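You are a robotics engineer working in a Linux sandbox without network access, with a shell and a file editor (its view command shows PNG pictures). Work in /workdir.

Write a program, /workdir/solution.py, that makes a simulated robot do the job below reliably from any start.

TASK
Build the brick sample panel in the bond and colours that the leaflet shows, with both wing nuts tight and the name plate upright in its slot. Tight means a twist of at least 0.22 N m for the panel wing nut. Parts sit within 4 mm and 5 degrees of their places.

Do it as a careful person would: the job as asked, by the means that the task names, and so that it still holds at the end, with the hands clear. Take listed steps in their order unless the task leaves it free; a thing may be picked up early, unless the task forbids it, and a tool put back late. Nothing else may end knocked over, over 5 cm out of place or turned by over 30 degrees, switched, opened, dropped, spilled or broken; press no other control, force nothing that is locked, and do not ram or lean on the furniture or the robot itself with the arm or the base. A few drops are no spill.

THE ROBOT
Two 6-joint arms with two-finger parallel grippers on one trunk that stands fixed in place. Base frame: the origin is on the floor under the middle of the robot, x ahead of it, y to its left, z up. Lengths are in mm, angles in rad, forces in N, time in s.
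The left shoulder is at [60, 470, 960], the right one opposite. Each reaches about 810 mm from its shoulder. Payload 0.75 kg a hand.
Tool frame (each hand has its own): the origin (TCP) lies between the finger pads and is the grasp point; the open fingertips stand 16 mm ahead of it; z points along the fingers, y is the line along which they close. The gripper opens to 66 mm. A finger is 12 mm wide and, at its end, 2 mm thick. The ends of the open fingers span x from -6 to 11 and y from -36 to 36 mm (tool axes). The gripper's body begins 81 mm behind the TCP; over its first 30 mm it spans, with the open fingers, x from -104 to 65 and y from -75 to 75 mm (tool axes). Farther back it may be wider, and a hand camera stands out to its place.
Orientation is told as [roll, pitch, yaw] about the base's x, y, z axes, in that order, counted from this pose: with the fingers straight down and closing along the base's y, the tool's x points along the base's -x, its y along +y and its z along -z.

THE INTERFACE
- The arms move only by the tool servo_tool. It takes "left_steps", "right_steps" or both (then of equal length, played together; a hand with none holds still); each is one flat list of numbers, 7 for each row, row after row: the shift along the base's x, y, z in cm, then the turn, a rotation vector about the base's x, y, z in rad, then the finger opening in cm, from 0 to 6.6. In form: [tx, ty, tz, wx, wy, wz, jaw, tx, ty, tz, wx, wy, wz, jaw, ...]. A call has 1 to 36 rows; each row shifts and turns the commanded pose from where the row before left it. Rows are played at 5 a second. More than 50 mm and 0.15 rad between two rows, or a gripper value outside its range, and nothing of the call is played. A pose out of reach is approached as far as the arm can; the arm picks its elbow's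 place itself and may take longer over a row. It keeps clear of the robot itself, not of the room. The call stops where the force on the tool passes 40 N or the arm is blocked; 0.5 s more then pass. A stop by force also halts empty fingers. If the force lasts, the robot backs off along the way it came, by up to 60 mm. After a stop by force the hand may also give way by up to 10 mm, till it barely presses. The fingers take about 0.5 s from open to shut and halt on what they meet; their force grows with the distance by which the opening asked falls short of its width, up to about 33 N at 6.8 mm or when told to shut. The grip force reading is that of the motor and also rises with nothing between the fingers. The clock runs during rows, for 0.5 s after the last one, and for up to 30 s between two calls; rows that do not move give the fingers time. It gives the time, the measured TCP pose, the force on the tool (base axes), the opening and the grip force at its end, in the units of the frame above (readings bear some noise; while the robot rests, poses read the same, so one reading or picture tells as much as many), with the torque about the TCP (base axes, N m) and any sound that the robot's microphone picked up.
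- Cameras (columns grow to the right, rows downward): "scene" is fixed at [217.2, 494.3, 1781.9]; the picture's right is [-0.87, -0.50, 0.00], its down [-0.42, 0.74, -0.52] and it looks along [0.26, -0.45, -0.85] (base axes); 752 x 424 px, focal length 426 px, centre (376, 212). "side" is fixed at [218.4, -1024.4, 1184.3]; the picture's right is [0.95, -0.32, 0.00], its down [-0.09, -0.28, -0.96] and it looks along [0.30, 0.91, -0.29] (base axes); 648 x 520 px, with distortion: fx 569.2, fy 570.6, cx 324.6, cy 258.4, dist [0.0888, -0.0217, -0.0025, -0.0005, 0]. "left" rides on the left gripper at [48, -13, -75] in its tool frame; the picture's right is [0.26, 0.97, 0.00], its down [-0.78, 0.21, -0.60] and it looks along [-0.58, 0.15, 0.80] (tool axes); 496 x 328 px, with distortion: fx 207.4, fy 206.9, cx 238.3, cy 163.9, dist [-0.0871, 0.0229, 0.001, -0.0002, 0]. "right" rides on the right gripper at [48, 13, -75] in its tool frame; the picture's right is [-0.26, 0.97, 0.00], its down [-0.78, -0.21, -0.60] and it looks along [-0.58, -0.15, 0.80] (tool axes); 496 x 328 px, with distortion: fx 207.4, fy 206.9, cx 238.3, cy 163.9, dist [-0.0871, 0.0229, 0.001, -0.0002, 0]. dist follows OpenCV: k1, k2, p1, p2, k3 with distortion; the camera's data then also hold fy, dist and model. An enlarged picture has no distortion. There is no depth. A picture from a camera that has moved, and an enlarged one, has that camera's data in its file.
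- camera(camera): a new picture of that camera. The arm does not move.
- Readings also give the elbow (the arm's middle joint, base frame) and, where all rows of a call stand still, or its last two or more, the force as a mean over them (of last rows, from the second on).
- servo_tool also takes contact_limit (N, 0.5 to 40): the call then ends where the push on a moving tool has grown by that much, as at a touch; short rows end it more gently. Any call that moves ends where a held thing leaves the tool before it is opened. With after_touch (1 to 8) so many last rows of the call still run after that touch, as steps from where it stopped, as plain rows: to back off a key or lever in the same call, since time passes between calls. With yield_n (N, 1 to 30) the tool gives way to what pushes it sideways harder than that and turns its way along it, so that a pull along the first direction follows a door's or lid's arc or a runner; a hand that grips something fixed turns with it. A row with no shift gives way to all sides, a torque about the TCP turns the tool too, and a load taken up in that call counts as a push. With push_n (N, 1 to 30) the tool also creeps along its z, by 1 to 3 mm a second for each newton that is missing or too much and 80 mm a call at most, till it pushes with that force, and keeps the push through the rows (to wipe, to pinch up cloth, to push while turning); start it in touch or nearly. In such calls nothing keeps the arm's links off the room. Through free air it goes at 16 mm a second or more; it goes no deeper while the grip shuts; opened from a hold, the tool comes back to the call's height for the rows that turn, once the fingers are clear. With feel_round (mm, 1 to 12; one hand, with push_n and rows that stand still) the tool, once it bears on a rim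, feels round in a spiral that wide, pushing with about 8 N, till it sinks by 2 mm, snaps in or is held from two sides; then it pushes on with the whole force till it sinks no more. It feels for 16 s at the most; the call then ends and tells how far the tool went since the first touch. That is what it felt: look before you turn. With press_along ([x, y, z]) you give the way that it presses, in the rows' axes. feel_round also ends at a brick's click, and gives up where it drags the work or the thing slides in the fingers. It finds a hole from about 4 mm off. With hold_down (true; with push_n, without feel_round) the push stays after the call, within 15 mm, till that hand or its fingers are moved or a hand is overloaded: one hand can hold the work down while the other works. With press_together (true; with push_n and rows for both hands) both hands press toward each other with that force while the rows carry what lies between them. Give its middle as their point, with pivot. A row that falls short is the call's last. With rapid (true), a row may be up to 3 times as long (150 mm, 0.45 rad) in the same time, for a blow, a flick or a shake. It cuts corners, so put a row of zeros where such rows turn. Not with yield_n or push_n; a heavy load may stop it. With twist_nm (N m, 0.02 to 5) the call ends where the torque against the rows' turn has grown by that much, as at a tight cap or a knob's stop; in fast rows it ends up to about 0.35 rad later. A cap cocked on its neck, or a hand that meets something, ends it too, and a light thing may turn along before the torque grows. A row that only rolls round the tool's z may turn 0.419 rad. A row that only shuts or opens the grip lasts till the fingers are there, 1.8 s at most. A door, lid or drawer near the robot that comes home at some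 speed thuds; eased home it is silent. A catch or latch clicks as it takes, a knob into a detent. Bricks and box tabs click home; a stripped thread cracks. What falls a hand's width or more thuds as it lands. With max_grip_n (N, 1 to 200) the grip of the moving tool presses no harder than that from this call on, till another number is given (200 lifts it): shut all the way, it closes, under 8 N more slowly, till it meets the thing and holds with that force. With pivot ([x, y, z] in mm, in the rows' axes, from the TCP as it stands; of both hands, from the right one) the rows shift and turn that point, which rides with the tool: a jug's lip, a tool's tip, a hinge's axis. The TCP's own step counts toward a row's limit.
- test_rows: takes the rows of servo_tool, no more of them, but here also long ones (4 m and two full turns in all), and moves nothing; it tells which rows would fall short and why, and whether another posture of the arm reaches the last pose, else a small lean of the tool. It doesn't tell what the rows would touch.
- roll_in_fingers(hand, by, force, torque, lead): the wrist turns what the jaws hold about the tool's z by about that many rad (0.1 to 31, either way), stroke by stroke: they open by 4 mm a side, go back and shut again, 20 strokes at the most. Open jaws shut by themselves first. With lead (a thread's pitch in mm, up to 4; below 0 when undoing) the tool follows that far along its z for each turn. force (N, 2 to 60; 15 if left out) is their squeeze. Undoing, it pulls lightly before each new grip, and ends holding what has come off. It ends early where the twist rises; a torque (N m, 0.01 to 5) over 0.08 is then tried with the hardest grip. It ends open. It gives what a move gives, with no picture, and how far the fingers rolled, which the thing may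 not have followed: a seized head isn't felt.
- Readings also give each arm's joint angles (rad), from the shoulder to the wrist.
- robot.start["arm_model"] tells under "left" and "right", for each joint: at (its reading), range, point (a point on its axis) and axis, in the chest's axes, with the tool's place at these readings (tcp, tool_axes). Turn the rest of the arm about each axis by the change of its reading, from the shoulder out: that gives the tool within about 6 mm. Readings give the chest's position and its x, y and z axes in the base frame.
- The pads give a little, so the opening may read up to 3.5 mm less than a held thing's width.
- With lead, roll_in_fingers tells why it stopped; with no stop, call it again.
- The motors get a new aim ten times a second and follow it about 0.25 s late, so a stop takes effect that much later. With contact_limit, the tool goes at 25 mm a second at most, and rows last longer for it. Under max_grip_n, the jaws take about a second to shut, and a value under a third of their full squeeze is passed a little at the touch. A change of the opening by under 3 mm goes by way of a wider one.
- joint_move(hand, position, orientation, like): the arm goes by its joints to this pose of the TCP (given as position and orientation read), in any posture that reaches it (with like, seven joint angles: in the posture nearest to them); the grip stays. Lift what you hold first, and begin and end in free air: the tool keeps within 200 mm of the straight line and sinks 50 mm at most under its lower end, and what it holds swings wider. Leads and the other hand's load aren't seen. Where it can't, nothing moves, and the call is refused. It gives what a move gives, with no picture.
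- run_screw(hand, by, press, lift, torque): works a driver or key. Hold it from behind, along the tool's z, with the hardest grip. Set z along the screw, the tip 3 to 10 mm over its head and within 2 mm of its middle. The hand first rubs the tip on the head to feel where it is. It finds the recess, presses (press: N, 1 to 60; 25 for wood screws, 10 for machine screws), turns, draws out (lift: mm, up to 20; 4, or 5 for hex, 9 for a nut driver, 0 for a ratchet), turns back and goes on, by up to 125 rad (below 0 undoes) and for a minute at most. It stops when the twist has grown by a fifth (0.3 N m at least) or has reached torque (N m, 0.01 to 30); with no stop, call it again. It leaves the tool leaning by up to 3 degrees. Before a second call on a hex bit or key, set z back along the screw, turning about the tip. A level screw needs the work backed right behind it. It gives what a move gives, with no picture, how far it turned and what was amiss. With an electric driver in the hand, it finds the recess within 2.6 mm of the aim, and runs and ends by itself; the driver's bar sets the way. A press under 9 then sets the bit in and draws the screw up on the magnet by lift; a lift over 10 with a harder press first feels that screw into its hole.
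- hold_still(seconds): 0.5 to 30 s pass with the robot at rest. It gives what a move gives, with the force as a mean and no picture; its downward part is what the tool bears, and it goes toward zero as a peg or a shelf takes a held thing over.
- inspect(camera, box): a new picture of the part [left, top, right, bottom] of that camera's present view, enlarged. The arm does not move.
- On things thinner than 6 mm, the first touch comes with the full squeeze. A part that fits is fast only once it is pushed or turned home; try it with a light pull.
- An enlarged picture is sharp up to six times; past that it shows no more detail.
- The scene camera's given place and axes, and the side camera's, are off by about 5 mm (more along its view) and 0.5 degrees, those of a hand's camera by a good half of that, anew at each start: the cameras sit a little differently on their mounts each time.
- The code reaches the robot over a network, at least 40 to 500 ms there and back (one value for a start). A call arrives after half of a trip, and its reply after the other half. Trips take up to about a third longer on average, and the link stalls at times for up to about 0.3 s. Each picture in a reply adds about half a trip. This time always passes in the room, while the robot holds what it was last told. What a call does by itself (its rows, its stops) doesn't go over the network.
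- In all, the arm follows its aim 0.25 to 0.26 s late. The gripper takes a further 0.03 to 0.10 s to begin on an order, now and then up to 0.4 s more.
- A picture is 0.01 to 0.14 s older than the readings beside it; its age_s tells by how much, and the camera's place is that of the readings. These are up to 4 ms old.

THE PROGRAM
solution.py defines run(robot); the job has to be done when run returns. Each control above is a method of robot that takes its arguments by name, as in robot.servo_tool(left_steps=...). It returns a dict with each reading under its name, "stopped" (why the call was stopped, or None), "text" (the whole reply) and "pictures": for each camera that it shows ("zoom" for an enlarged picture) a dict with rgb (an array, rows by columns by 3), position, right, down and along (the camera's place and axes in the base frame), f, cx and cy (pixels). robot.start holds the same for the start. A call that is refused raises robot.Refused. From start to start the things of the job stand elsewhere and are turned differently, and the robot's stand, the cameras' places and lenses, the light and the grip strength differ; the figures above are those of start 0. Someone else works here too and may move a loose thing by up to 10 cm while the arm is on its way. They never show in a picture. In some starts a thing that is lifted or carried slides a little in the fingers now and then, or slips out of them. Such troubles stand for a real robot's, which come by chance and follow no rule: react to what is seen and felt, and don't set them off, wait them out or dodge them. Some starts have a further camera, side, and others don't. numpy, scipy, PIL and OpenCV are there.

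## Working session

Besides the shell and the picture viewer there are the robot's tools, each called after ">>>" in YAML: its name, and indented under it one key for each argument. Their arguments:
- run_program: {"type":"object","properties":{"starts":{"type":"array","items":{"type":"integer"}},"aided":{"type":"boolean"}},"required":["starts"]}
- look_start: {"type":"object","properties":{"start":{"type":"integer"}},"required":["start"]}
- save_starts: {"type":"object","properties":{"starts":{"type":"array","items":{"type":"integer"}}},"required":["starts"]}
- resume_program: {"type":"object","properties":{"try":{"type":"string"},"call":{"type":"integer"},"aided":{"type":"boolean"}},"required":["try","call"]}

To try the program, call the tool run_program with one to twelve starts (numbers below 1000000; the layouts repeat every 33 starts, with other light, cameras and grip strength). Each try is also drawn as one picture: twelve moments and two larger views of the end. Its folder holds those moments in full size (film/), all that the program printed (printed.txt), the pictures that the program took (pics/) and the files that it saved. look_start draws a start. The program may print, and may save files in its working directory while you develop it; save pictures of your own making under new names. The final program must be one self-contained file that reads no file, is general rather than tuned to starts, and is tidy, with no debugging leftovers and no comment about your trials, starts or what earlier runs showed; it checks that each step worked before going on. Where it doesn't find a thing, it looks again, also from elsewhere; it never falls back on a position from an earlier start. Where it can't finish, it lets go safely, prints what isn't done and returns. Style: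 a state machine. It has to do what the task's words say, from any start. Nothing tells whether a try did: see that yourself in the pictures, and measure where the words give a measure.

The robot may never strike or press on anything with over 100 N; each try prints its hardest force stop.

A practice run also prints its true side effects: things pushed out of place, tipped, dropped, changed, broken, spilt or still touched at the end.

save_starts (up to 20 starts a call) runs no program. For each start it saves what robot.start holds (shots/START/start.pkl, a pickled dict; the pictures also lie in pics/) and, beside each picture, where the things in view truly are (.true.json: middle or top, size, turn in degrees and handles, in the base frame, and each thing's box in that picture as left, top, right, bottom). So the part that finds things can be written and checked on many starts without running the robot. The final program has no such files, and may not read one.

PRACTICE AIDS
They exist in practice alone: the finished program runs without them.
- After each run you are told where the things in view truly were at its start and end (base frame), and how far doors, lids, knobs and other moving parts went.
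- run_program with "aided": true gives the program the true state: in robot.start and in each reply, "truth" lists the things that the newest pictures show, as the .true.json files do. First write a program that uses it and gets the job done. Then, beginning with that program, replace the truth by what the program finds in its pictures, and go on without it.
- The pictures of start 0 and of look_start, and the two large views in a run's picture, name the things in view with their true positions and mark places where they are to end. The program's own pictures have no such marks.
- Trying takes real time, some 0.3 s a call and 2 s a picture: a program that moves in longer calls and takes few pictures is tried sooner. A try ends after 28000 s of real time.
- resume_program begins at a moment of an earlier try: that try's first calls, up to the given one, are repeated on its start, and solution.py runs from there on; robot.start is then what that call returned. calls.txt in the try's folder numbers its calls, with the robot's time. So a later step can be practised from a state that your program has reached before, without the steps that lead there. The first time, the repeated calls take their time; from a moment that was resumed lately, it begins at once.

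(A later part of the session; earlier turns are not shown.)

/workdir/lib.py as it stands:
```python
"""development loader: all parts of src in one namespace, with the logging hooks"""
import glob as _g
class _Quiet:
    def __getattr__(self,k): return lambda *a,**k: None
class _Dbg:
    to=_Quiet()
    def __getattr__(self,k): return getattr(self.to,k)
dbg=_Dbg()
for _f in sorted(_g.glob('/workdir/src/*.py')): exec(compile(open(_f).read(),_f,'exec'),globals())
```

>>> run_program:
  starts: [0]
  aided: true

```text
start 0: the program ran to its end; ended at 225 s after 154 calls; force stops 0; side effects: panel slip is still touched; picture: runs/037_start0/film.png
truly, at the start (base frame, mm): brick slip middle [410.0, 321.0, 768.0], turned -96.0 degrees; brick slip middle [454.0, -444.0, 768.0], turned -91.0 degrees; joint rail middle [402.0, -55.0, 746.0], turned -94.0 degrees; half brick slip middle [565.0, 264.0, 768.0], turned -80.0 degrees; brick slip middle [391.0, -412.0, 768.0], turned -91.0 degrees; half brick slip middle [745.0, 181.0, 768.0], turned -124.0 degrees; joint rail middle [460.0, -60.0, 746.0], turned -90.0 degrees; brick slip middle [509.0, 304.0, 768.0], turned -94.0 degrees; brick slip middle [508.0, -458.0, 768.0], turned -85.0 degrees; joint rail middle [508.0, -60.0, 746.0], turned -90.0 degrees; half brick slip middle [566.0, -327.0, 768.0], turned -87.0 degrees; brick slip middle [461.0, 323.0, 768.0], turned -93.0 degrees; half brick slip middle [626.0, -386.0, 768.0], turned -85.0 degrees; joint rail middle [568.0, -29.0, 746.0], turned -91.0 degrees; name plate middle [690.0, 275.0, 768.0], turned -90.0 degrees; panel wing nut middle [590.0, -514.0, 751.0], turned -119.0 degrees
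truly, at the end (base frame, mm): brick slip middle [671.0, 43.0, 782.0], turned -90.0 degrees; brick slip middle [670.0, -163.0, 782.0], turned -90.0 degrees; joint rail middle [670.0, -60.0, 814.0], turned -90.0 degrees; half brick slip middle [671.0, 94.0, 845.0], turned -90.0 degrees; brick slip middle [671.0, -59.0, 845.0], turned -90.0 degrees; half brick slip middle [764.0, 177.0, 769.0], turned -114.0 degrees; joint rail middle [460.0, -60.0, 746.0], turned -90.0 degrees; brick slip middle [509.0, 304.0, 768.0], turned -94.0 degrees; brick slip middle [508.0, -458.0, 768.0], turned -85.0 degrees; joint rail middle [508.0, -60.0, 746.0], turned -90.0 degrees; half brick slip middle [566.0, -327.0, 768.0], turned -87.0 degrees; brick slip middle [461.0, 323.0, 768.0], turned -93.0 degrees; half brick slip middle [626.0, -386.0, 768.0], turned -85.0 degrees; joint rail middle [568.0, -29.0, 746.0], turned -91.0 degrees; name plate middle [690.0, 275.0, 768.0], turned -90.0 degrees; panel wing nut middle [590.0, -514.0, 751.0], turned -119.0 degrees
```

```bash
cd /workdir; ./lg 'look|snap|miss|shut|seen' | cut -c1-150 | tail -100
```

```text
/workdir/runs/037_start0
#2 3s STEP the full brown slip 1 of course 1
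#2 3s left lean 30.0
#2 3s right lean inf
#2 3s pick full brown left [410.1 320.9 740.0] z [0.0 -0.5 -0.9] skew 0.0
#9 14s MARK fetched real 21s
#13 21s hover full brown est [656.4 41.0 854.4] yaw 0.2 tilt 29.7 | true [656 41 854] 0.0 30
#13 21s lean 30.0 30.0 8.0
#18 26s low full brown est [658.4 41.6 793.7] yaw 0.5 tilt 30.3 | true [658 41 793] 1.0 31
#18 26s edge [-4.8 -102.9 10.2 -6.8 100.1 9.7]
#19 29s landed left [642.3 53.1 806.9] q [0.58 1.14 0.70 0.28 0.61 1.88] F [14.6 -8.1 -5.3] M [0.28 0.08 0.11] gap 19.6 33.3
#24 34s stood full brown est [670.7 42.7 782.8] yaw 0.1 tilt 0.1 | true [671 43 782] 0.0 0
#24 34s rel [0.5 -0.2 0.1 -0.0 0.1 0.1] 0.66
#24 34s MARK fitted real 63s
#24 34s STEP the full brown slip 2 of course 1
#24 34s left lean inf
#24 34s right lean 16.0
#24 34s pick full brown right [454.1 -444.0 740.0] z [0.0 0.3 -0.9] skew 0.0
#32 47s MARK fetched real 84s
#36 55s hover full brown est [658.9 -160.8 855.8] yaw -0.2 tilt 19.2 | true [658 -160 856] 0.0 19
#36 55s lean 18.0 21.0 4.0
#41 60s low full brown est [658.7 -163.3 790.3] yaw -0.0 tilt 17.3 | true [659 -163 791] 0.0 17
#41 60s edge [-12.3 -101.8 6.4 -12.3 101.2 6.2]
#42 62s landed right [652.7 -170.9 808.4] q [0.41 1.07 0.72 0.24 0.95 1.76] F [10.3 3.6 -7.8] M [-0.15 -0.15 -0.05] gap 19.7 33.2
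#47 68s stood full brown est [670.1 -162.2 782.8] yaw 0.1 tilt 0.2 | true [670 -163 782] 0.0 0
#47 68s rel [0.0 0.7 0.4 -0.1 0.2 0.1] 0.44
#47 68s MARK fitted real 123s
#47 68s STEP the rail on course 1
#47 68s pick rail left [401.9 -55.0 740.0] z [0.0 -0.5 -0.9] skew 0.0
#63 92s shown rail est [481.2 -18.0 973.0] yaw -0.4 tilt 1.2 | true [482 -18 973] 0.0 1
#78 106s taken rail est [481.7 -17.5 980.9] yaw -0.5 tilt 2.0 | true [482 -18 980] 0.0 1
#78 106s MARK fetched real 225s
#82 115s holes [-3.6 1.3 30.4 0.2 1.5 41.3]
#87 118s holes [-0.4 0.5 7.4 0.6 0.7 21.8]
#92 124s holes [1.1 -0.5 -6.2 0.1 -0.3 7.8]
#95 126s holes [0.1 0.7 -11.9 0.8 0.7 -8.4]
#96 130s low right [669.7 -59.6 855.6] q [0.68 1.16 1.01 -2.60 0.69 1.07] F [-4.9 -4.8 0.8] M [0.04 0.13 -0.02] gap 12.3 33.1
#96 130s  rail est [670.4 -60.2 855.9] yaw 0.0 tilt 0.6 | true [670 -60 855] 0.0 1
#100 134s seated rail est [670.5 -59.7 813.9] yaw -0.0 tilt 0.3 | true [670 -60 814] 0.0 0
#100 134s rel [0.4 0.1 -0.2 -0.3 0.2 -0.0] 0.61
#100 134s MARK fitted real 293s
#100 134s STEP the half red slip 1 of course 2
#100 134s left lean 32.0
#100 134s right lean inf
#100 134s pick half red left [565.1 264.2 740.0] z [0.0 -0.2 -1.0] skew 0.0
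#107 147s MARK fetched real 316s
#111 152s hover half red est [653.6 87.5 916.1] yaw 0.1 tilt 34.8 | true [653 87 916] 0.0 35
#111 152s lean 32.0 35.0 8.0
#115 156s low half red est [655.9 90.8 853.8] yaw -0.1 tilt 31.9 | true [656 90 853] 0.0 32
#115 156s edge [-7.6 -53.7 7.2 -7.5 47.8 7.3]
#116 158s landed left [637.2 101.1 869.9] q [0.64 0.98 0.74 -0.28 0.86 2.33] F [11.9 -8.8 -4.3] M [-0.05 0.09 -0.03] gap 19.4 33.6
#121 164s stood half red est [670.8 93.7 845.3] yaw 0.2 tilt 0.2 | true [671 93 845] 0.0 0
#121 164s rel [0.9 -0.1 -0.3 0.1 -0.2 0.2] 0.75
#121 164s MARK fitted real 358s
#121 164s STEP the full buff slip 2 of course 2
#121 164s left lean inf
#121 164s right lean 26.0
#121 164s pick full buff right [391.0 -411.9 740.0] z [0.0 0.6 -0.8] skew 0.0
#129 179s MARK fetched real 378s
#133 187s hover full buff est [654.6 -62.9 921.0] yaw -0.2 tilt 28.8 | true [654 -63 921] 0.0 29
#133 187s lean 26.0 29.0 8.0
#138 192s low full buff est [656.9 -65.5 854.6] yaw -0.2 tilt 25.6 | true [657 -66 855] 0.0 26
#138 192s edge [-10.2 -108.4 7.3 -9.4 94.6 8.0]
#139 195s landed right [648.1 -70.4 865.4] q [0.48 1.09 0.64 0.61 0.82 1.53] F [18.8 8.4 -6.1] M [-0.37 0.04 0.13] gap 19.7 33.0
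#144 200s stood full buff est [669.8 -58.2 845.6] yaw 0.3 tilt 1.0 | true [671 -59 845] 0.0 0
#144 200s rel [-0.7 0.3 0.0 0.1 1.0 0.3] 0.38
#144 200s MARK fitted real 422s
#144 200s STEP the half red slip 3 of course 2
#144 200s left lean inf
#144 200s right lean 18.0
#144 200s skew [8.0 47.9 2.1 -9.2] 1 0.92
#144 200s pick half red left [744.9 181.0 739.9] z [0.7 0.2 -0.7] skew 41.89
#154 225s      ~~~~~~~~~~^^
  File "/workdir/src/80_steps.py", line 21, in fetch
    fetch(self.hand,things,grips,slip_grips)
    ~~~~~^^^^^^^^^^^^^^^^^^^^^^^^^^^^^^^^^^^
  File "/workdir/src/65_handling.py", line 104, in fetch
    giver,thing,grip=way_to_bring(hand.world,things,any_grips); pick(giver,thing,grip)
                                                                ~~~~^^^^^^^^^^^^^^^^^^
  File "/workdir/src/65_handling.py", line 66, in pick
    if not 0.85*width-2<hand.gap<(width+20*np.sin(skew))/np.cos(skew)+2.5: raise Trouble(f'the {thing.kind} is not between the fingers')
                                                                           ^^^^^^^^^^^^^^^^^^^^^^^^^^^^^^^^^^^^^^^^^^^^^^^^^^^^^^^^^^^^^
lib.Trouble: the half red is not between the fingers

#154 225s MARK crash real 465s
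```

```bash
cd /workdir && wc -l src/*.py dev.py lib.py && cat solution.py && ./lg | tail -40
```

```text
   19 src/00_head.py
   70 src/10_geometry.py
  138 src/20_shapes.py
  137 src/30_vision.py
  111 src/40_world.py
  225 src/50_hand.py
   45 src/60_moves.py
  128 src/65_handling.py
   62 src/70_slips.py
   41 src/72_rails.py
   15 src/76_nuts.py
   36 src/80_steps.py
  112 dev.py
    9 lib.py
 1148 total
import sys; sys.path.insert(0,'/workdir')
from dev import *
def run(robot): session(robot,test)
def test(robot):
    w,L,R=begin(robot)
    for step in panel_steps(w):
        dbg.say('STEP',step.name); step.fetch(); dbg.mark(w,'fetched'); step.fit(); dbg.mark(w,'fitted')
        t=[t for t in w.things if t.parent is w.base and t.kind==step.kind]
        t=min(t,key=lambda t:norm(t.pose[:3,3]-step.seat()[:3,3])); d=difference(step.seat(),t.pose)
        if norm(d[:3])>4.5 or norm(d[3:])>5*DEG: return
#128 178s shut right [390.9 -424.3 791.3] q [-0.24 0.47 2.13 0.87 0.98 0.62] F [1.1 -0.6 4.4] M [-0.13 -0.01 0.02] gap 19.7 33.3
#129 179s MARK fetched real 378s
#132 187s look 50 left q0.58 n366 x1.8 hand[0.0 -0.1 -0.1][-0.0 0.0 -0.0] full buff[-0.1 -0.0 1.0][-0.0 -0.3 -0.2] m0.66
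#133 187s look 51 right q0.55 n321 x1.3 hand[-0.2 -0.1 0.8][0.0 0.0 0.0] full buff[0.1 0.1 -0.1][0.1 0.1 0.2] m0.56
#133 187s hover full buff est [654.6 -62.9 921.0] yaw -0.2 tilt 28.8 | true [654 -63 921] 0.0 29
#133 187s lean 26.0 29.0 8.0
#137 192s look 52 left q0.60 n279 x2.1 hand[0.0 -0.1 0.2][-0.0 -0.0 0.0] full buff[-0.9 -0.3 -1.6][-0.0 0.2 0.1] m0.68
#138 192s look 53 right q0.53 n194 x1.1 hand[-0.2 0.2 -0.3][0.0 0.1 -0.0] full buff[-0.3 0.1 0.1][-0.0 0.1 -0.0] m0.46
#138 192s low full buff est [656.9 -65.5 854.6] yaw -0.2 tilt 25.6 | true [657 -66 855] 0.0 26
#138 192s edge [-10.2 -108.4 7.3 -9.4 94.6 8.0]
#139 195s landed right [648.1 -70.4 865.4] q [0.48 1.09 0.64 0.61 0.82 1.53] F [18.8 8.4 -6.1] M [-0.37 0.04 0.13] gap 19.7 33.0
#143 200s look 54 left q0.57 n349 x1.9 hand[0.1 -0.1 0.3][-0.1 -0.0 -0.0]
#144 200s look 55 right q0.49 n341 x1.8 hand[0.4 -0.5 -0.2][0.1 0.1 -0.2]
#144 200s stood full buff est [669.8 -58.2 845.6] yaw 0.3 tilt 1.0 | true [671 -59 845] 0.0 0
#144 200s rel [-0.7 0.3 0.0 0.1 1.0 0.3] 0.38
#144 200s MARK fitted real 422s
#144 200s STEP the half red slip 3 of course 2
#144 200s left lean inf
#144 200s right lean 18.0
#144 200s skew [8.0 47.9 2.1 -9.2] 1 0.92
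#144 200s pick half red left [744.9 181.0 739.9] z [0.7 0.2 -0.7] skew 41.89
#146 216s look 56 left q0.54 n367 x2.5 hand[-0.9 -0.2 -0.8][0.1 0.1 -0.2]
#146 216s seen half red est [745.0 180.9 768.4] yaw -33.9 tilt 0.0 | true [745 181 768] -34.0 0
#148 218s look 57 left q0.54 n268 x0.9 hand[-0.2 0.2 -0.3][0.0 0.1 0.0]
#153 224s miss [-1.3 1.0 -0.8]
#154 225s shut left [732.0 176.0 791.6] q [0.44 1.18 0.73 -0.17 0.37 -1.44] F [-2.2 2.1 1.9] M [-0.26 -0.15 0.05] gap 19.6 32.7
#154 225s      ~~~~~~~~~~^^
  File "/workdir/src/80_steps.py", line 21, in fetch
    fetch(self.hand,things,grips,slip_grips)
    ~~~~~^^^^^^^^^^^^^^^^^^^^^^^^^^^^^^^^^^^
  File "/workdir/src/65_handling.py", line 104, in fetch
    giver,thing,grip=way_to_bring(hand.world,things,any_grips); pick(giver,thing,grip)
                                                                ~~~~^^^^^^^^^^^^^^^^^^
  File "/workdir/src/65_handling.py", line 66, in pick
    poses=shut_on(hand,thing,grip); hand.move(lifted(hand),step=20)
  File "/workdir/src/65_handling.py", line 28, in shut_on
    if not 0.85*width-2<hand.gap<(width+20*np.sin(skew))/np.cos(skew)+2.5: raise Trouble(f'the {thing.kind} is not between the fingers')
                                                                           ^^^^^^^^^^^^^^^^^^^^^^^^^^^^^^^^^^^^^^^^^^^^^^^^^^^^^^^^^^^^^
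lib.Trouble: the half red is not between the fingers
#154 225s MARK crash real 465s
```

```bash
cd /workdir && cat src/00_head.py src/10_geometry.py src/20_shapes.py
```

```text
"""Builds the brick sample panel: four courses of slips between joint rails, the name plate and two wing nuts.

One Kalman filter holds the errors of both arms, of the cameras and of every part's pose; each picture is matched
against the edges of simple solid models and corrects all of them at once. The job itself is a state machine.
Lengths are in mm and angles in rad. Poses are 4 x 4 matrices. A part's frame has y along its length and z up,
with the origin in the middle of its underside.
"""
import functools
import itertools
import math

import cv2
import numpy as np
from scipy.ndimage import gaussian_filter1d
from scipy.optimize import differential_evolution
from scipy.sparse.csgraph import dijkstra
from scipy.spatial import ConvexHull
from scipy.spatial.distance import cdist
from scipy.spatial.transform import Rotation
# Geometry and the arms' kinematics
DEG=np.pi/180
EX,EY,EZ=np.eye(3)
SIDE={'left':1,'right':-1}
DOWN=np.diag([-1.,1.,-1.])
FLANGE=np.array([[0.,0.,1.],[0.,1.,0.],[-1.,0.,0.]])
UPPER_ARM,UPPER_ARM_SKEW,FOREARM,WRIST_TO_TCP=np.hypot(60,300),np.arctan2(60,300),300.,200.
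JOINT_LOW={1:np.array([-3.,-1.75,0.5,-2.95,0.17,-2.95]),-1:np.array([-3.,-1.75,0.5,-2.95,-1.75,-2.95])}
JOINT_HIGH={1:np.array([3.,1.19,3.,2.95,2.1,2.95]),-1:np.array([3.,1.19,3.,2.95,-0.17,2.95])}

def rx(a):
    c,s=math.cos(a),math.sin(a); return np.array([[1.,0,0],[0,c,-s],[0,s,c]])
def ry(a):
    c,s=math.cos(a),math.sin(a); return np.array([[c,0,s],[0,1,0],[-s,0,c]])
def rz(a):
    c,s=math.cos(a),math.sin(a); return np.array([[c,-s,0],[s,c,0],[0,0,1]])
def rotation(vector): return cv2.Rodrigues(np.array(vector,float))[0]
def rotation_vector(R): return Rotation.from_matrix(R).as_rotvec()
def norm(v,axis=-1): return np.linalg.norm(v,axis=axis)
def unit(v): return np.asarray(v,float)/(norm(v)[...,None]+1e-12)
def wrap(angle,period=2*np.pi): return (angle+period/2)%period-period/2
def frame(R=np.eye(3),p=(0,0,0)):
    T=np.eye(4); T[:3,:3]=R; T[:3,3]=p; return T
def place(x,y,z,yaw=0.): return frame(rz(yaw),(x,y,z))
def inverse(T): return frame(T[:3,:3].T,-T[:3,:3].T@T[:3,3])
def apply(T,points): return np.asarray(points,float)@T[:3,:3].T+T[:3,3]
def shifted(T,shift): return frame(T[:3,:3],T[:3,3]+shift)
def turned(T,R,centre): return frame(R@T[:3,:3],R@(T[:3,3]-centre)+centre)
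def yaw_of(T): return np.arctan2(-T[0,1],T[1,1])
def tilt_of(T): return np.arccos(np.clip(T[2,2],-1,1))
def axes(z,y):
    """The rotation with this z axis and with its y axis nearest to y."""
    z=unit(z); y=unit(y-z*np.dot(y,z)); return np.column_stack([np.cross(y,z),y,z])
def difference(A,B):
    """The shift and the turn that lead from pose A to pose B, in base axes."""
    return np.r_[B[:3,3]-A[:3,3],rotation_vector(B[:3,:3]@A[:3,:3].T)]
def between(A,B,step,turn):
    """Even steps from pose A to pose B."""
    d=difference(A,B); count=int(max(1,np.ceil(norm(d[:3])/step),np.ceil(norm(d[3:])/turn)))
    return [frame(rotation(d[3:]*t)@A[:3,:3],A[:3,3]+d[:3]*t) for t in np.arange(1,count+1)/count]
def adjoint(T):
    """Maps a small shift and turn in T's own axes to a twist about the base's origin."""
    R=T[:3,:3]; return np.block([[R,np.cross(T[:3,3],R.T).T],[np.zeros((3,3)),R]])
def shoulder(side): return np.array([60.,470.*side,960.])
def chain(side,q):
    """The tool's pose, the joints' axes and a point on each axis."""
    waist=rz(-side*q[0]); upper=waist@ry(q[1]); fore=upper@ry(q[2]-np.pi/2); rolled=fore@rx(-side*q[3]); bent=rolled@ry(q[4])
    root=shoulder(side); elbow=root+60*upper[:,0]+300*upper[:,2]; wrist=elbow+FOREARM*fore[:,0]
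    tool=frame(bent@rx(-side*q[5])@FLANGE,wrist+WRIST_TO_TCP*bent[:,0])
    return tool,np.array([-side*EZ,waist[:,1],waist[:,1],-side*fore[:,0],rolled[:,1],-side*bent[:,0]]),np.array([root,root,elbow,wrist,wrist,wrist])
def joint_angles(side,T,wrist):
    """The joint angles that give a tool pose with the elbow up and the wrist bent down (1) or up (-1); nan beyond reach."""
    w=T[:3,3]-WRIST_TO_TCP*T[:3,2]-shoulder(side); d=norm(w)
    if not 50<d<UPPER_ARM+FOREARM: return np.full(6,np.nan)
    azimuth,elevation=np.arctan2(w[1],w[0]),np.arctan2(w[2],np.hypot(w[0],w[1]))
    lift=np.pi/2-elevation-np.arccos((UPPER_ARM**2+d*d-FOREARM**2)/(2*UPPER_ARM*d))-UPPER_ARM_SKEW
    bend=np.pi-np.arccos((UPPER_ARM**2+FOREARM**2-d*d)/(2*UPPER_ARM*FOREARM))+UPPER_ARM_SKEW
    M=(rz(azimuth)@ry(lift+bend-np.pi/2)).T@T[:3,:3]@FLANGE.T
    return np.array([-side*azimuth,lift,bend,-side*np.arctan2(wrist*M[1,0],-wrist*M[2,0]),wrist*np.arccos(np.clip(M[0,0],-1,1)),-side*np.arctan2(wrist*M[0,1],wrist*M[0,2])])
def gravity(side,q,load):
    """The torque in N m that the arm's weight and a load in kg put on each joint."""
    T,directions,points=chain(side,q); torque=np.zeros(6)
    for mass,at,count in ((0.8,(points[0]+2*points[2])/3,2),(0.75,(points[2]+points[3])/2,3),(0.85,apply(T,[8,0,-105]),6),(load,T[:3,3],6)):
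        arm=at-points[:count]
        torque[:count]+=9.81e-3*mass*(arm[:,0]*directions[:count,1]-arm[:,1]*directions[:count,0])
    return torque
def camera_mount(side):
    """A hand camera's nominal pose in the tool frame."""
    along=unit([-0.577,0.153*side,0.802])
    return frame(axes(along,np.cross(along,[0.256*side,0.9666,0])),[48.3,-12.8*side,-74.7])
# Solid models of the parts and of the gripper
TABLE_Z=740.
FULL,HALF,SLIP_HEIGHT,SLIP_THICK=203.,101.5,57.,20.
RAIL_LENGTH,RAIL_WIDTH,WEB,LIP=444.6,27.,6.,3.5
ROD_Y,ROD_TOP,CHANNEL_FLOOR,FOOT_THICK=208.4,280.,14.,5.5
SLOT_X,SLOT_TOP,SLOT_WIDTH,SLOT_LENGTH,BLOCK_WIDTH,BLOCK_LENGTH=-48.,18.,5.5,102.,15.5,112.
PLATE_LENGTH,PLATE_HEIGHT,PLATE_THICK,HOLDER_FLOOR,HOLDER_TOP=100.,46.,4.,5.,17.
HUB_RADIUS,HUB_HEIGHT,NUT_HEIGHT,WING_THICK=8.1,11.5,23.,3.9
TIP_Z,TIP_X0,TIP_X1,ROOT_X0,ROOT_X1,TIP_THICK,ROOT_THICK=16.,-1.8,9.,-8.,15.,1.,18.
COLOURS=dict(table=(185,160,120),steel=(150,150,150),dark=(70,70,74),brown=(120,76,60),red=(190,66,44),buff=(190,165,115),mortar=(150,150,148),brass=(190,150,40),yellow=(200,170,35),wood=(170,140,100),hole=(35,33,32),paper=(185,185,172),black=(30,30,32),unknown=(128,128,128))
PAINT={name:number for number,name in enumerate(COLOURS)}
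LOG_COLOURS=np.log(np.array(list(COLOURS.values()),float)+10)
MOST_PLANES=10

class Shape:
    """Convex solids that hide and block things, the edges that pictures are matched on, and balls that fill it."""
    def __init__(self): self.planes=[]; self.paints=[]; self.corners=[]; self.edges=[]; self.balls=[]
    def hull(self,corners,paint):
        planes=np.unique(ConvexHull(corners).equations.round(3),axis=0)
        self.planes.append(np.vstack([planes,np.tile(planes[:1],(MOST_PLANES-len(planes),1))]))
        self.paints.append(PAINT[paint]); self.corners+=list(corners)
        return self
    def edge(self,start,end,face1,face2,radius=0.,weight=1.,sides=(-1,-1)):
        """An edge between two faces, rounded with a radius. With equal faces it is the outline of a round bar."""
        self.edges.append(np.r_[start,end,unit(face1),unit(face2),radius,weight,sides]); return self
    def box(self,low,high,paint,radius=0.,weights=(1,1,1),skip=()):
        """A box; weights are for its edges along x, y and z, and skip names faces (axis, 0 or 1) without edges."""
        self.hull(list(itertools.product(*zip(low,high))),paint)
        inner=np.array([low,high],float)+[[radius],[-radius]]
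        for axis,i,j in itertools.product(range(3),(0,1),(0,1)):
            u,v=(axis+1)%3,(axis+2)%3
            if weights[axis] and (u,i) not in skip and (v,j) not in skip:
                ends=inner.copy(); ends[:,u],ends[:,v]=inner[i,u],inner[j,v]
                self.edge(*ends,np.eye(3)[u]*(2*i-1),np.eye(3)[v]*(2*j-1),radius,weights[axis])
        return self
    def block(self,low,high,paint): return self.box(low,high,paint,weights=(0,0,0))
    def post(self,x,y,bottom,top,radius,paint):
        self.hull([[x+radius*np.cos(a),y+radius*np.sin(a),z] for a in np.arange(8)*np.pi/4 for z in (bottom,top)],paint)
        return self.edge([x,y,bottom],[x,y,top],EZ,EZ,radius).edge([x,y,top],[x,y,bottom],EZ,EZ,radius)
    def marking(self,corners,inner,outer,weight=1.):
        """An anticlockwise outline on a face that looks up."""
        for start,end in zip(corners,np.roll(corners,-1,0)):
            self.edge(start,end,EZ+[0,1e-3,0],EZ,0,weight,(PAINT[inner],PAINT[outer]))
        return self
    def rim(self,centre,radius,up,weight=1.):
        """The edge at one end of an upright cylinder."""
        corners=circle(centre,radius,10)
        for start,end in zip(corners,np.roll(corners,-1,0)): self.edge(start,end,up*EZ,(start+end)/2-centre,0,weight)
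        return self
    def fill(self,low,high,radius):
        rows=[np.linspace(a+radius,b-radius,int(np.ceil((b-a-2*radius)/(1.3*radius)))+1) if b-a>2*radius else [(a+b)/2] for a,b in zip(low,high)]
        self.balls+=[[*centre,radius] for centre in itertools.product(*rows)]; return self
    def done(self):
        self.planes,self.paints,self.edges=np.array(self.planes,np.float32),np.array(self.paints),np.array(self.edges).reshape(-1,16)
        self.low,self.high,self.balls=np.min(self.corners,0),np.max(self.corners,0),np.array(self.balls).reshape(-1,4)
        self.bounds=np.array(Shape().block(self.low,self.high,'unknown').planes) if len(self.balls) else self.planes
        return self

def circle(centre,radius,count=8):
    """A polygon whose sides' middles lie about on the circle."""
    a=np.arange(count)*2*np.pi/count
    return np.array(centre)+radius/np.cos(0.85*np.pi/count)*np.column_stack([np.cos(a),np.sin(a),0*a])
def slip_shape(colour,length):
    end=length/2; shape=Shape().box([-10,4.5-end,0],[10,end-4.5,SLIP_HEIGHT],colour,1.2,(0.7,1,0.7))
    shape.box([-8.8,-end,1],[8.8,5-end,SLIP_HEIGHT-1],'mortar',1.5,(0.5,0,0.5),[(1,1)])
    shape.box([-8.8,end-5,1],[8.8,end,SLIP_HEIGHT-1],'mortar',1.5,(0.5,0,0.5),[(1,0)])
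    return shape.fill([-10,-end,0],[10,end,SLIP_HEIGHT],10)
def add_channel(shape,bottom,top,lips_below):
    """A rail's web with its lips."""
    end,side=RAIL_LENGTH/2,RAIL_WIDTH/2; shape.block([-side,-end,bottom],[side,end,top],'steel')
    for k in (-1,1):
        for z,up,lip in ((top,1,LIP),(bottom,-1,LIP*lips_below)):
            if lip: shape.hull([[k*x,y,z+up*h] for x,h in ((11,0),(side,0),(side,lip),(side-1,lip),(11,2)) for y in (-end,end)],'steel')
            shape.edge([k*side,-end,z+up*lip],[k*side,end,z+up*lip],k*EX,up*EZ)
            shape.edge([-side,k*end,z],[side,k*end,z],k*EY,up*EZ)
        for j in (-1,1): shape.edge([j*side,k*end,bottom-LIP*lips_below],[j*side,k*end,top+LIP],j*EX,k*EY)
    return shape
def rail_shape():
    shape=add_channel(Shape(),LIP,LIP+WEB,True)
    for k in (-1,1): shape.marking(circle([0,k*ROD_Y,LIP+WEB],4.5),'hole','steel',1.5)
    return shape.fill([-RAIL_WIDTH/2,-RAIL_LENGTH/2,0],[RAIL_WIDTH/2,RAIL_LENGTH/2,WEB+2*LIP],9)
def add_pocket(shape,x,bottom,top,paint,weight):
    """A block with a slot for the name plate."""
    shape.box([x-BLOCK_WIDTH/2,-BLOCK_LENGTH/2,bottom],[x+BLOCK_WIDTH/2,BLOCK_LENGTH/2,top],paint,0,(weight,)*3)
    return shape.marking(np.array([[-1,-1,0],[1,-1,0],[1,1,0],[-1,1,0]])*[SLOT_WIDTH/2,SLOT_LENGTH/2,0]+[x,0,top],'hole',paint,2*weight*(paint=='dark'))
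def base_shape():
    shape=Shape().box([-60.5,-239.5,0],[29,239.5,FOOT_THICK],'dark',0,(1,1,0),[(2,0)])
    add_channel(shape,FOOT_THICK,CHANNEL_FLOOR,False); add_pocket(shape,SLOT_X,FOOT_THICK,SLOT_TOP,'dark',0.4)
    for k in (-1,1):
        shape.post(0,k*ROD_Y,CHANNEL_FLOOR,ROD_TOP,4,'steel').marking(circle([-40.5,k*220,7],5),'steel','dark',0.6)
        shape.rim(np.array([0,k*ROD_Y,ROD_TOP]),3,1,0.5)
    return shape
def table_shape():
    """The table's top, in the frame of the panel's base."""
    return Shape().block([-380,-600,-25],[230,600,0],'table')
def leaflet_shape():
    board=np.array([[0,180,0],[0,-180,0],[100,-180,290],[100,180,290]],float)
    return Shape().hull(np.vstack([board,board+[3,0,0],[[115,180,0],[115,-180,0]]]),'paper')
def plate_shape():
    low,high=[-PLATE_THICK/2,-PLATE_LENGTH/2,0],[PLATE_THICK/2,PLATE_LENGTH/2,PLATE_HEIGHT]
    return Shape().box(low,high,'yellow',0.4,(0.5,1,1)).fill(low,high,5)
def nut_shape():
    shape=Shape().post(0,0,0,HUB_HEIGHT,HUB_RADIUS,'brass').rim(HUB_HEIGHT*EZ,HUB_RADIUS,1).rim(0*EZ,HUB_RADIUS,-1)
    shape.marking(circle(HUB_HEIGHT*EZ,4.4),'unknown','brass',0.7)
    outline=np.array([[0,7.8,4.6],[0,20,13.7],[0,20,20],[0,17,NUT_HEIGHT],[0,11,NUT_HEIGHT],[0,6.3,12]])
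    for wing in (outline,outline@rz(np.pi)):
        shape.hull(np.vstack([wing+WING_THICK/2*EX,wing-WING_THICK/2*EX]),'brass')
        for start,end,k in ((a,b,k) for a,b in zip(wing,wing[1:]) for k in (-1,1)):
            outward=np.cross(end-start,EX)*np.sign(wing[0,1])
            shape.edge(start+k*WING_THICK/2*EX,end+k*WING_THICK/2*EX,k*EX,outward)
    return shape.fill([-8,-20,0],[8,20,NUT_HEIGHT],8)
def finger_shape(k):
    """The finger on the tool's side k, with its pad at y = 0."""
    def section(z,x0,x1,thick): return [[x0,0,z],[x1,0,z],[x1,k*thick,z],[x0,k*thick,z]]
    tip,root=section(TIP_Z,TIP_X0,TIP_X1,TIP_THICK),section(-20,ROOT_X0,ROOT_X1,ROOT_THICK)
    middle,knuckle=section(-36,-12,20,27),section(-50,-14,22,48)
    shape=Shape().hull(tip+root,'black').hull(root+middle,'black').hull(middle+knuckle,'black').hull(knuckle+section(-75,-14,22,48),'black')
    faces=np.array([[-1,0,0.15],[0,-k,0],[1,0,0.15],[0,k,0.48]])
    for i in range(4): shape.edge(tip[i],root[i],faces[i],faces[(i+1)%4])
    shape.edge(tip[0],tip[1],faces[1],EZ,0,2).edge(tip[2],tip[3],faces[3],EZ,0,2)
    for z,radius in ((14,2),(9,3),(2,4.5),(-7,6.5),(-18,9),(-32,13)):
        shape.balls+=[[3.5+x*max(0,9-0.22*z-radius),k*radius,z,radius] for x in (-1,1)]
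    return shape.fill([-12,min(0,k*46),-70],[20,max(0,k*46),-38],15)
def gripper_shape():
    shape=Shape()
    for low,high,radius in (([-24,-76,-102],[28,76,-74],13),([-104,-24,-140],[-45,24,-90],16),([-45,-32,-160],[28,32,-102],22),([-25,-30,-225],[25,30,-160],27)):
        shape.block(low,high,'black').fill(low,high,radius)
    return shape.fill([38,-22,-98],[70,22,-68],14)

@functools.lru_cache(None)
def shape_of(kind):
    """The model of a kind of thing; a slip's kind is its size and colour, as in 'full red'."""
    size,_,colour=kind.partition(' ')
    if size in ('full','half'): return slip_shape(colour,FULL if size=='full' else HALF).done()
    makers={'rail':rail_shape,'base':base_shape,'table':table_shape,'leaflet':leaflet_shape,'plate':plate_shape,'nut':nut_shape,'gripper':gripper_shape,
        'holder':lambda:add_pocket(Shape(),0,0,HOLDER_TOP,'wood',0.7),'finger -':lambda:finger_shape(-1),'finger +':lambda:finger_shape(1),
        'limb':lambda:Shape().block([-32,-32,-20],[32,32,320],'black')}
    return makers[kind]().done()
```

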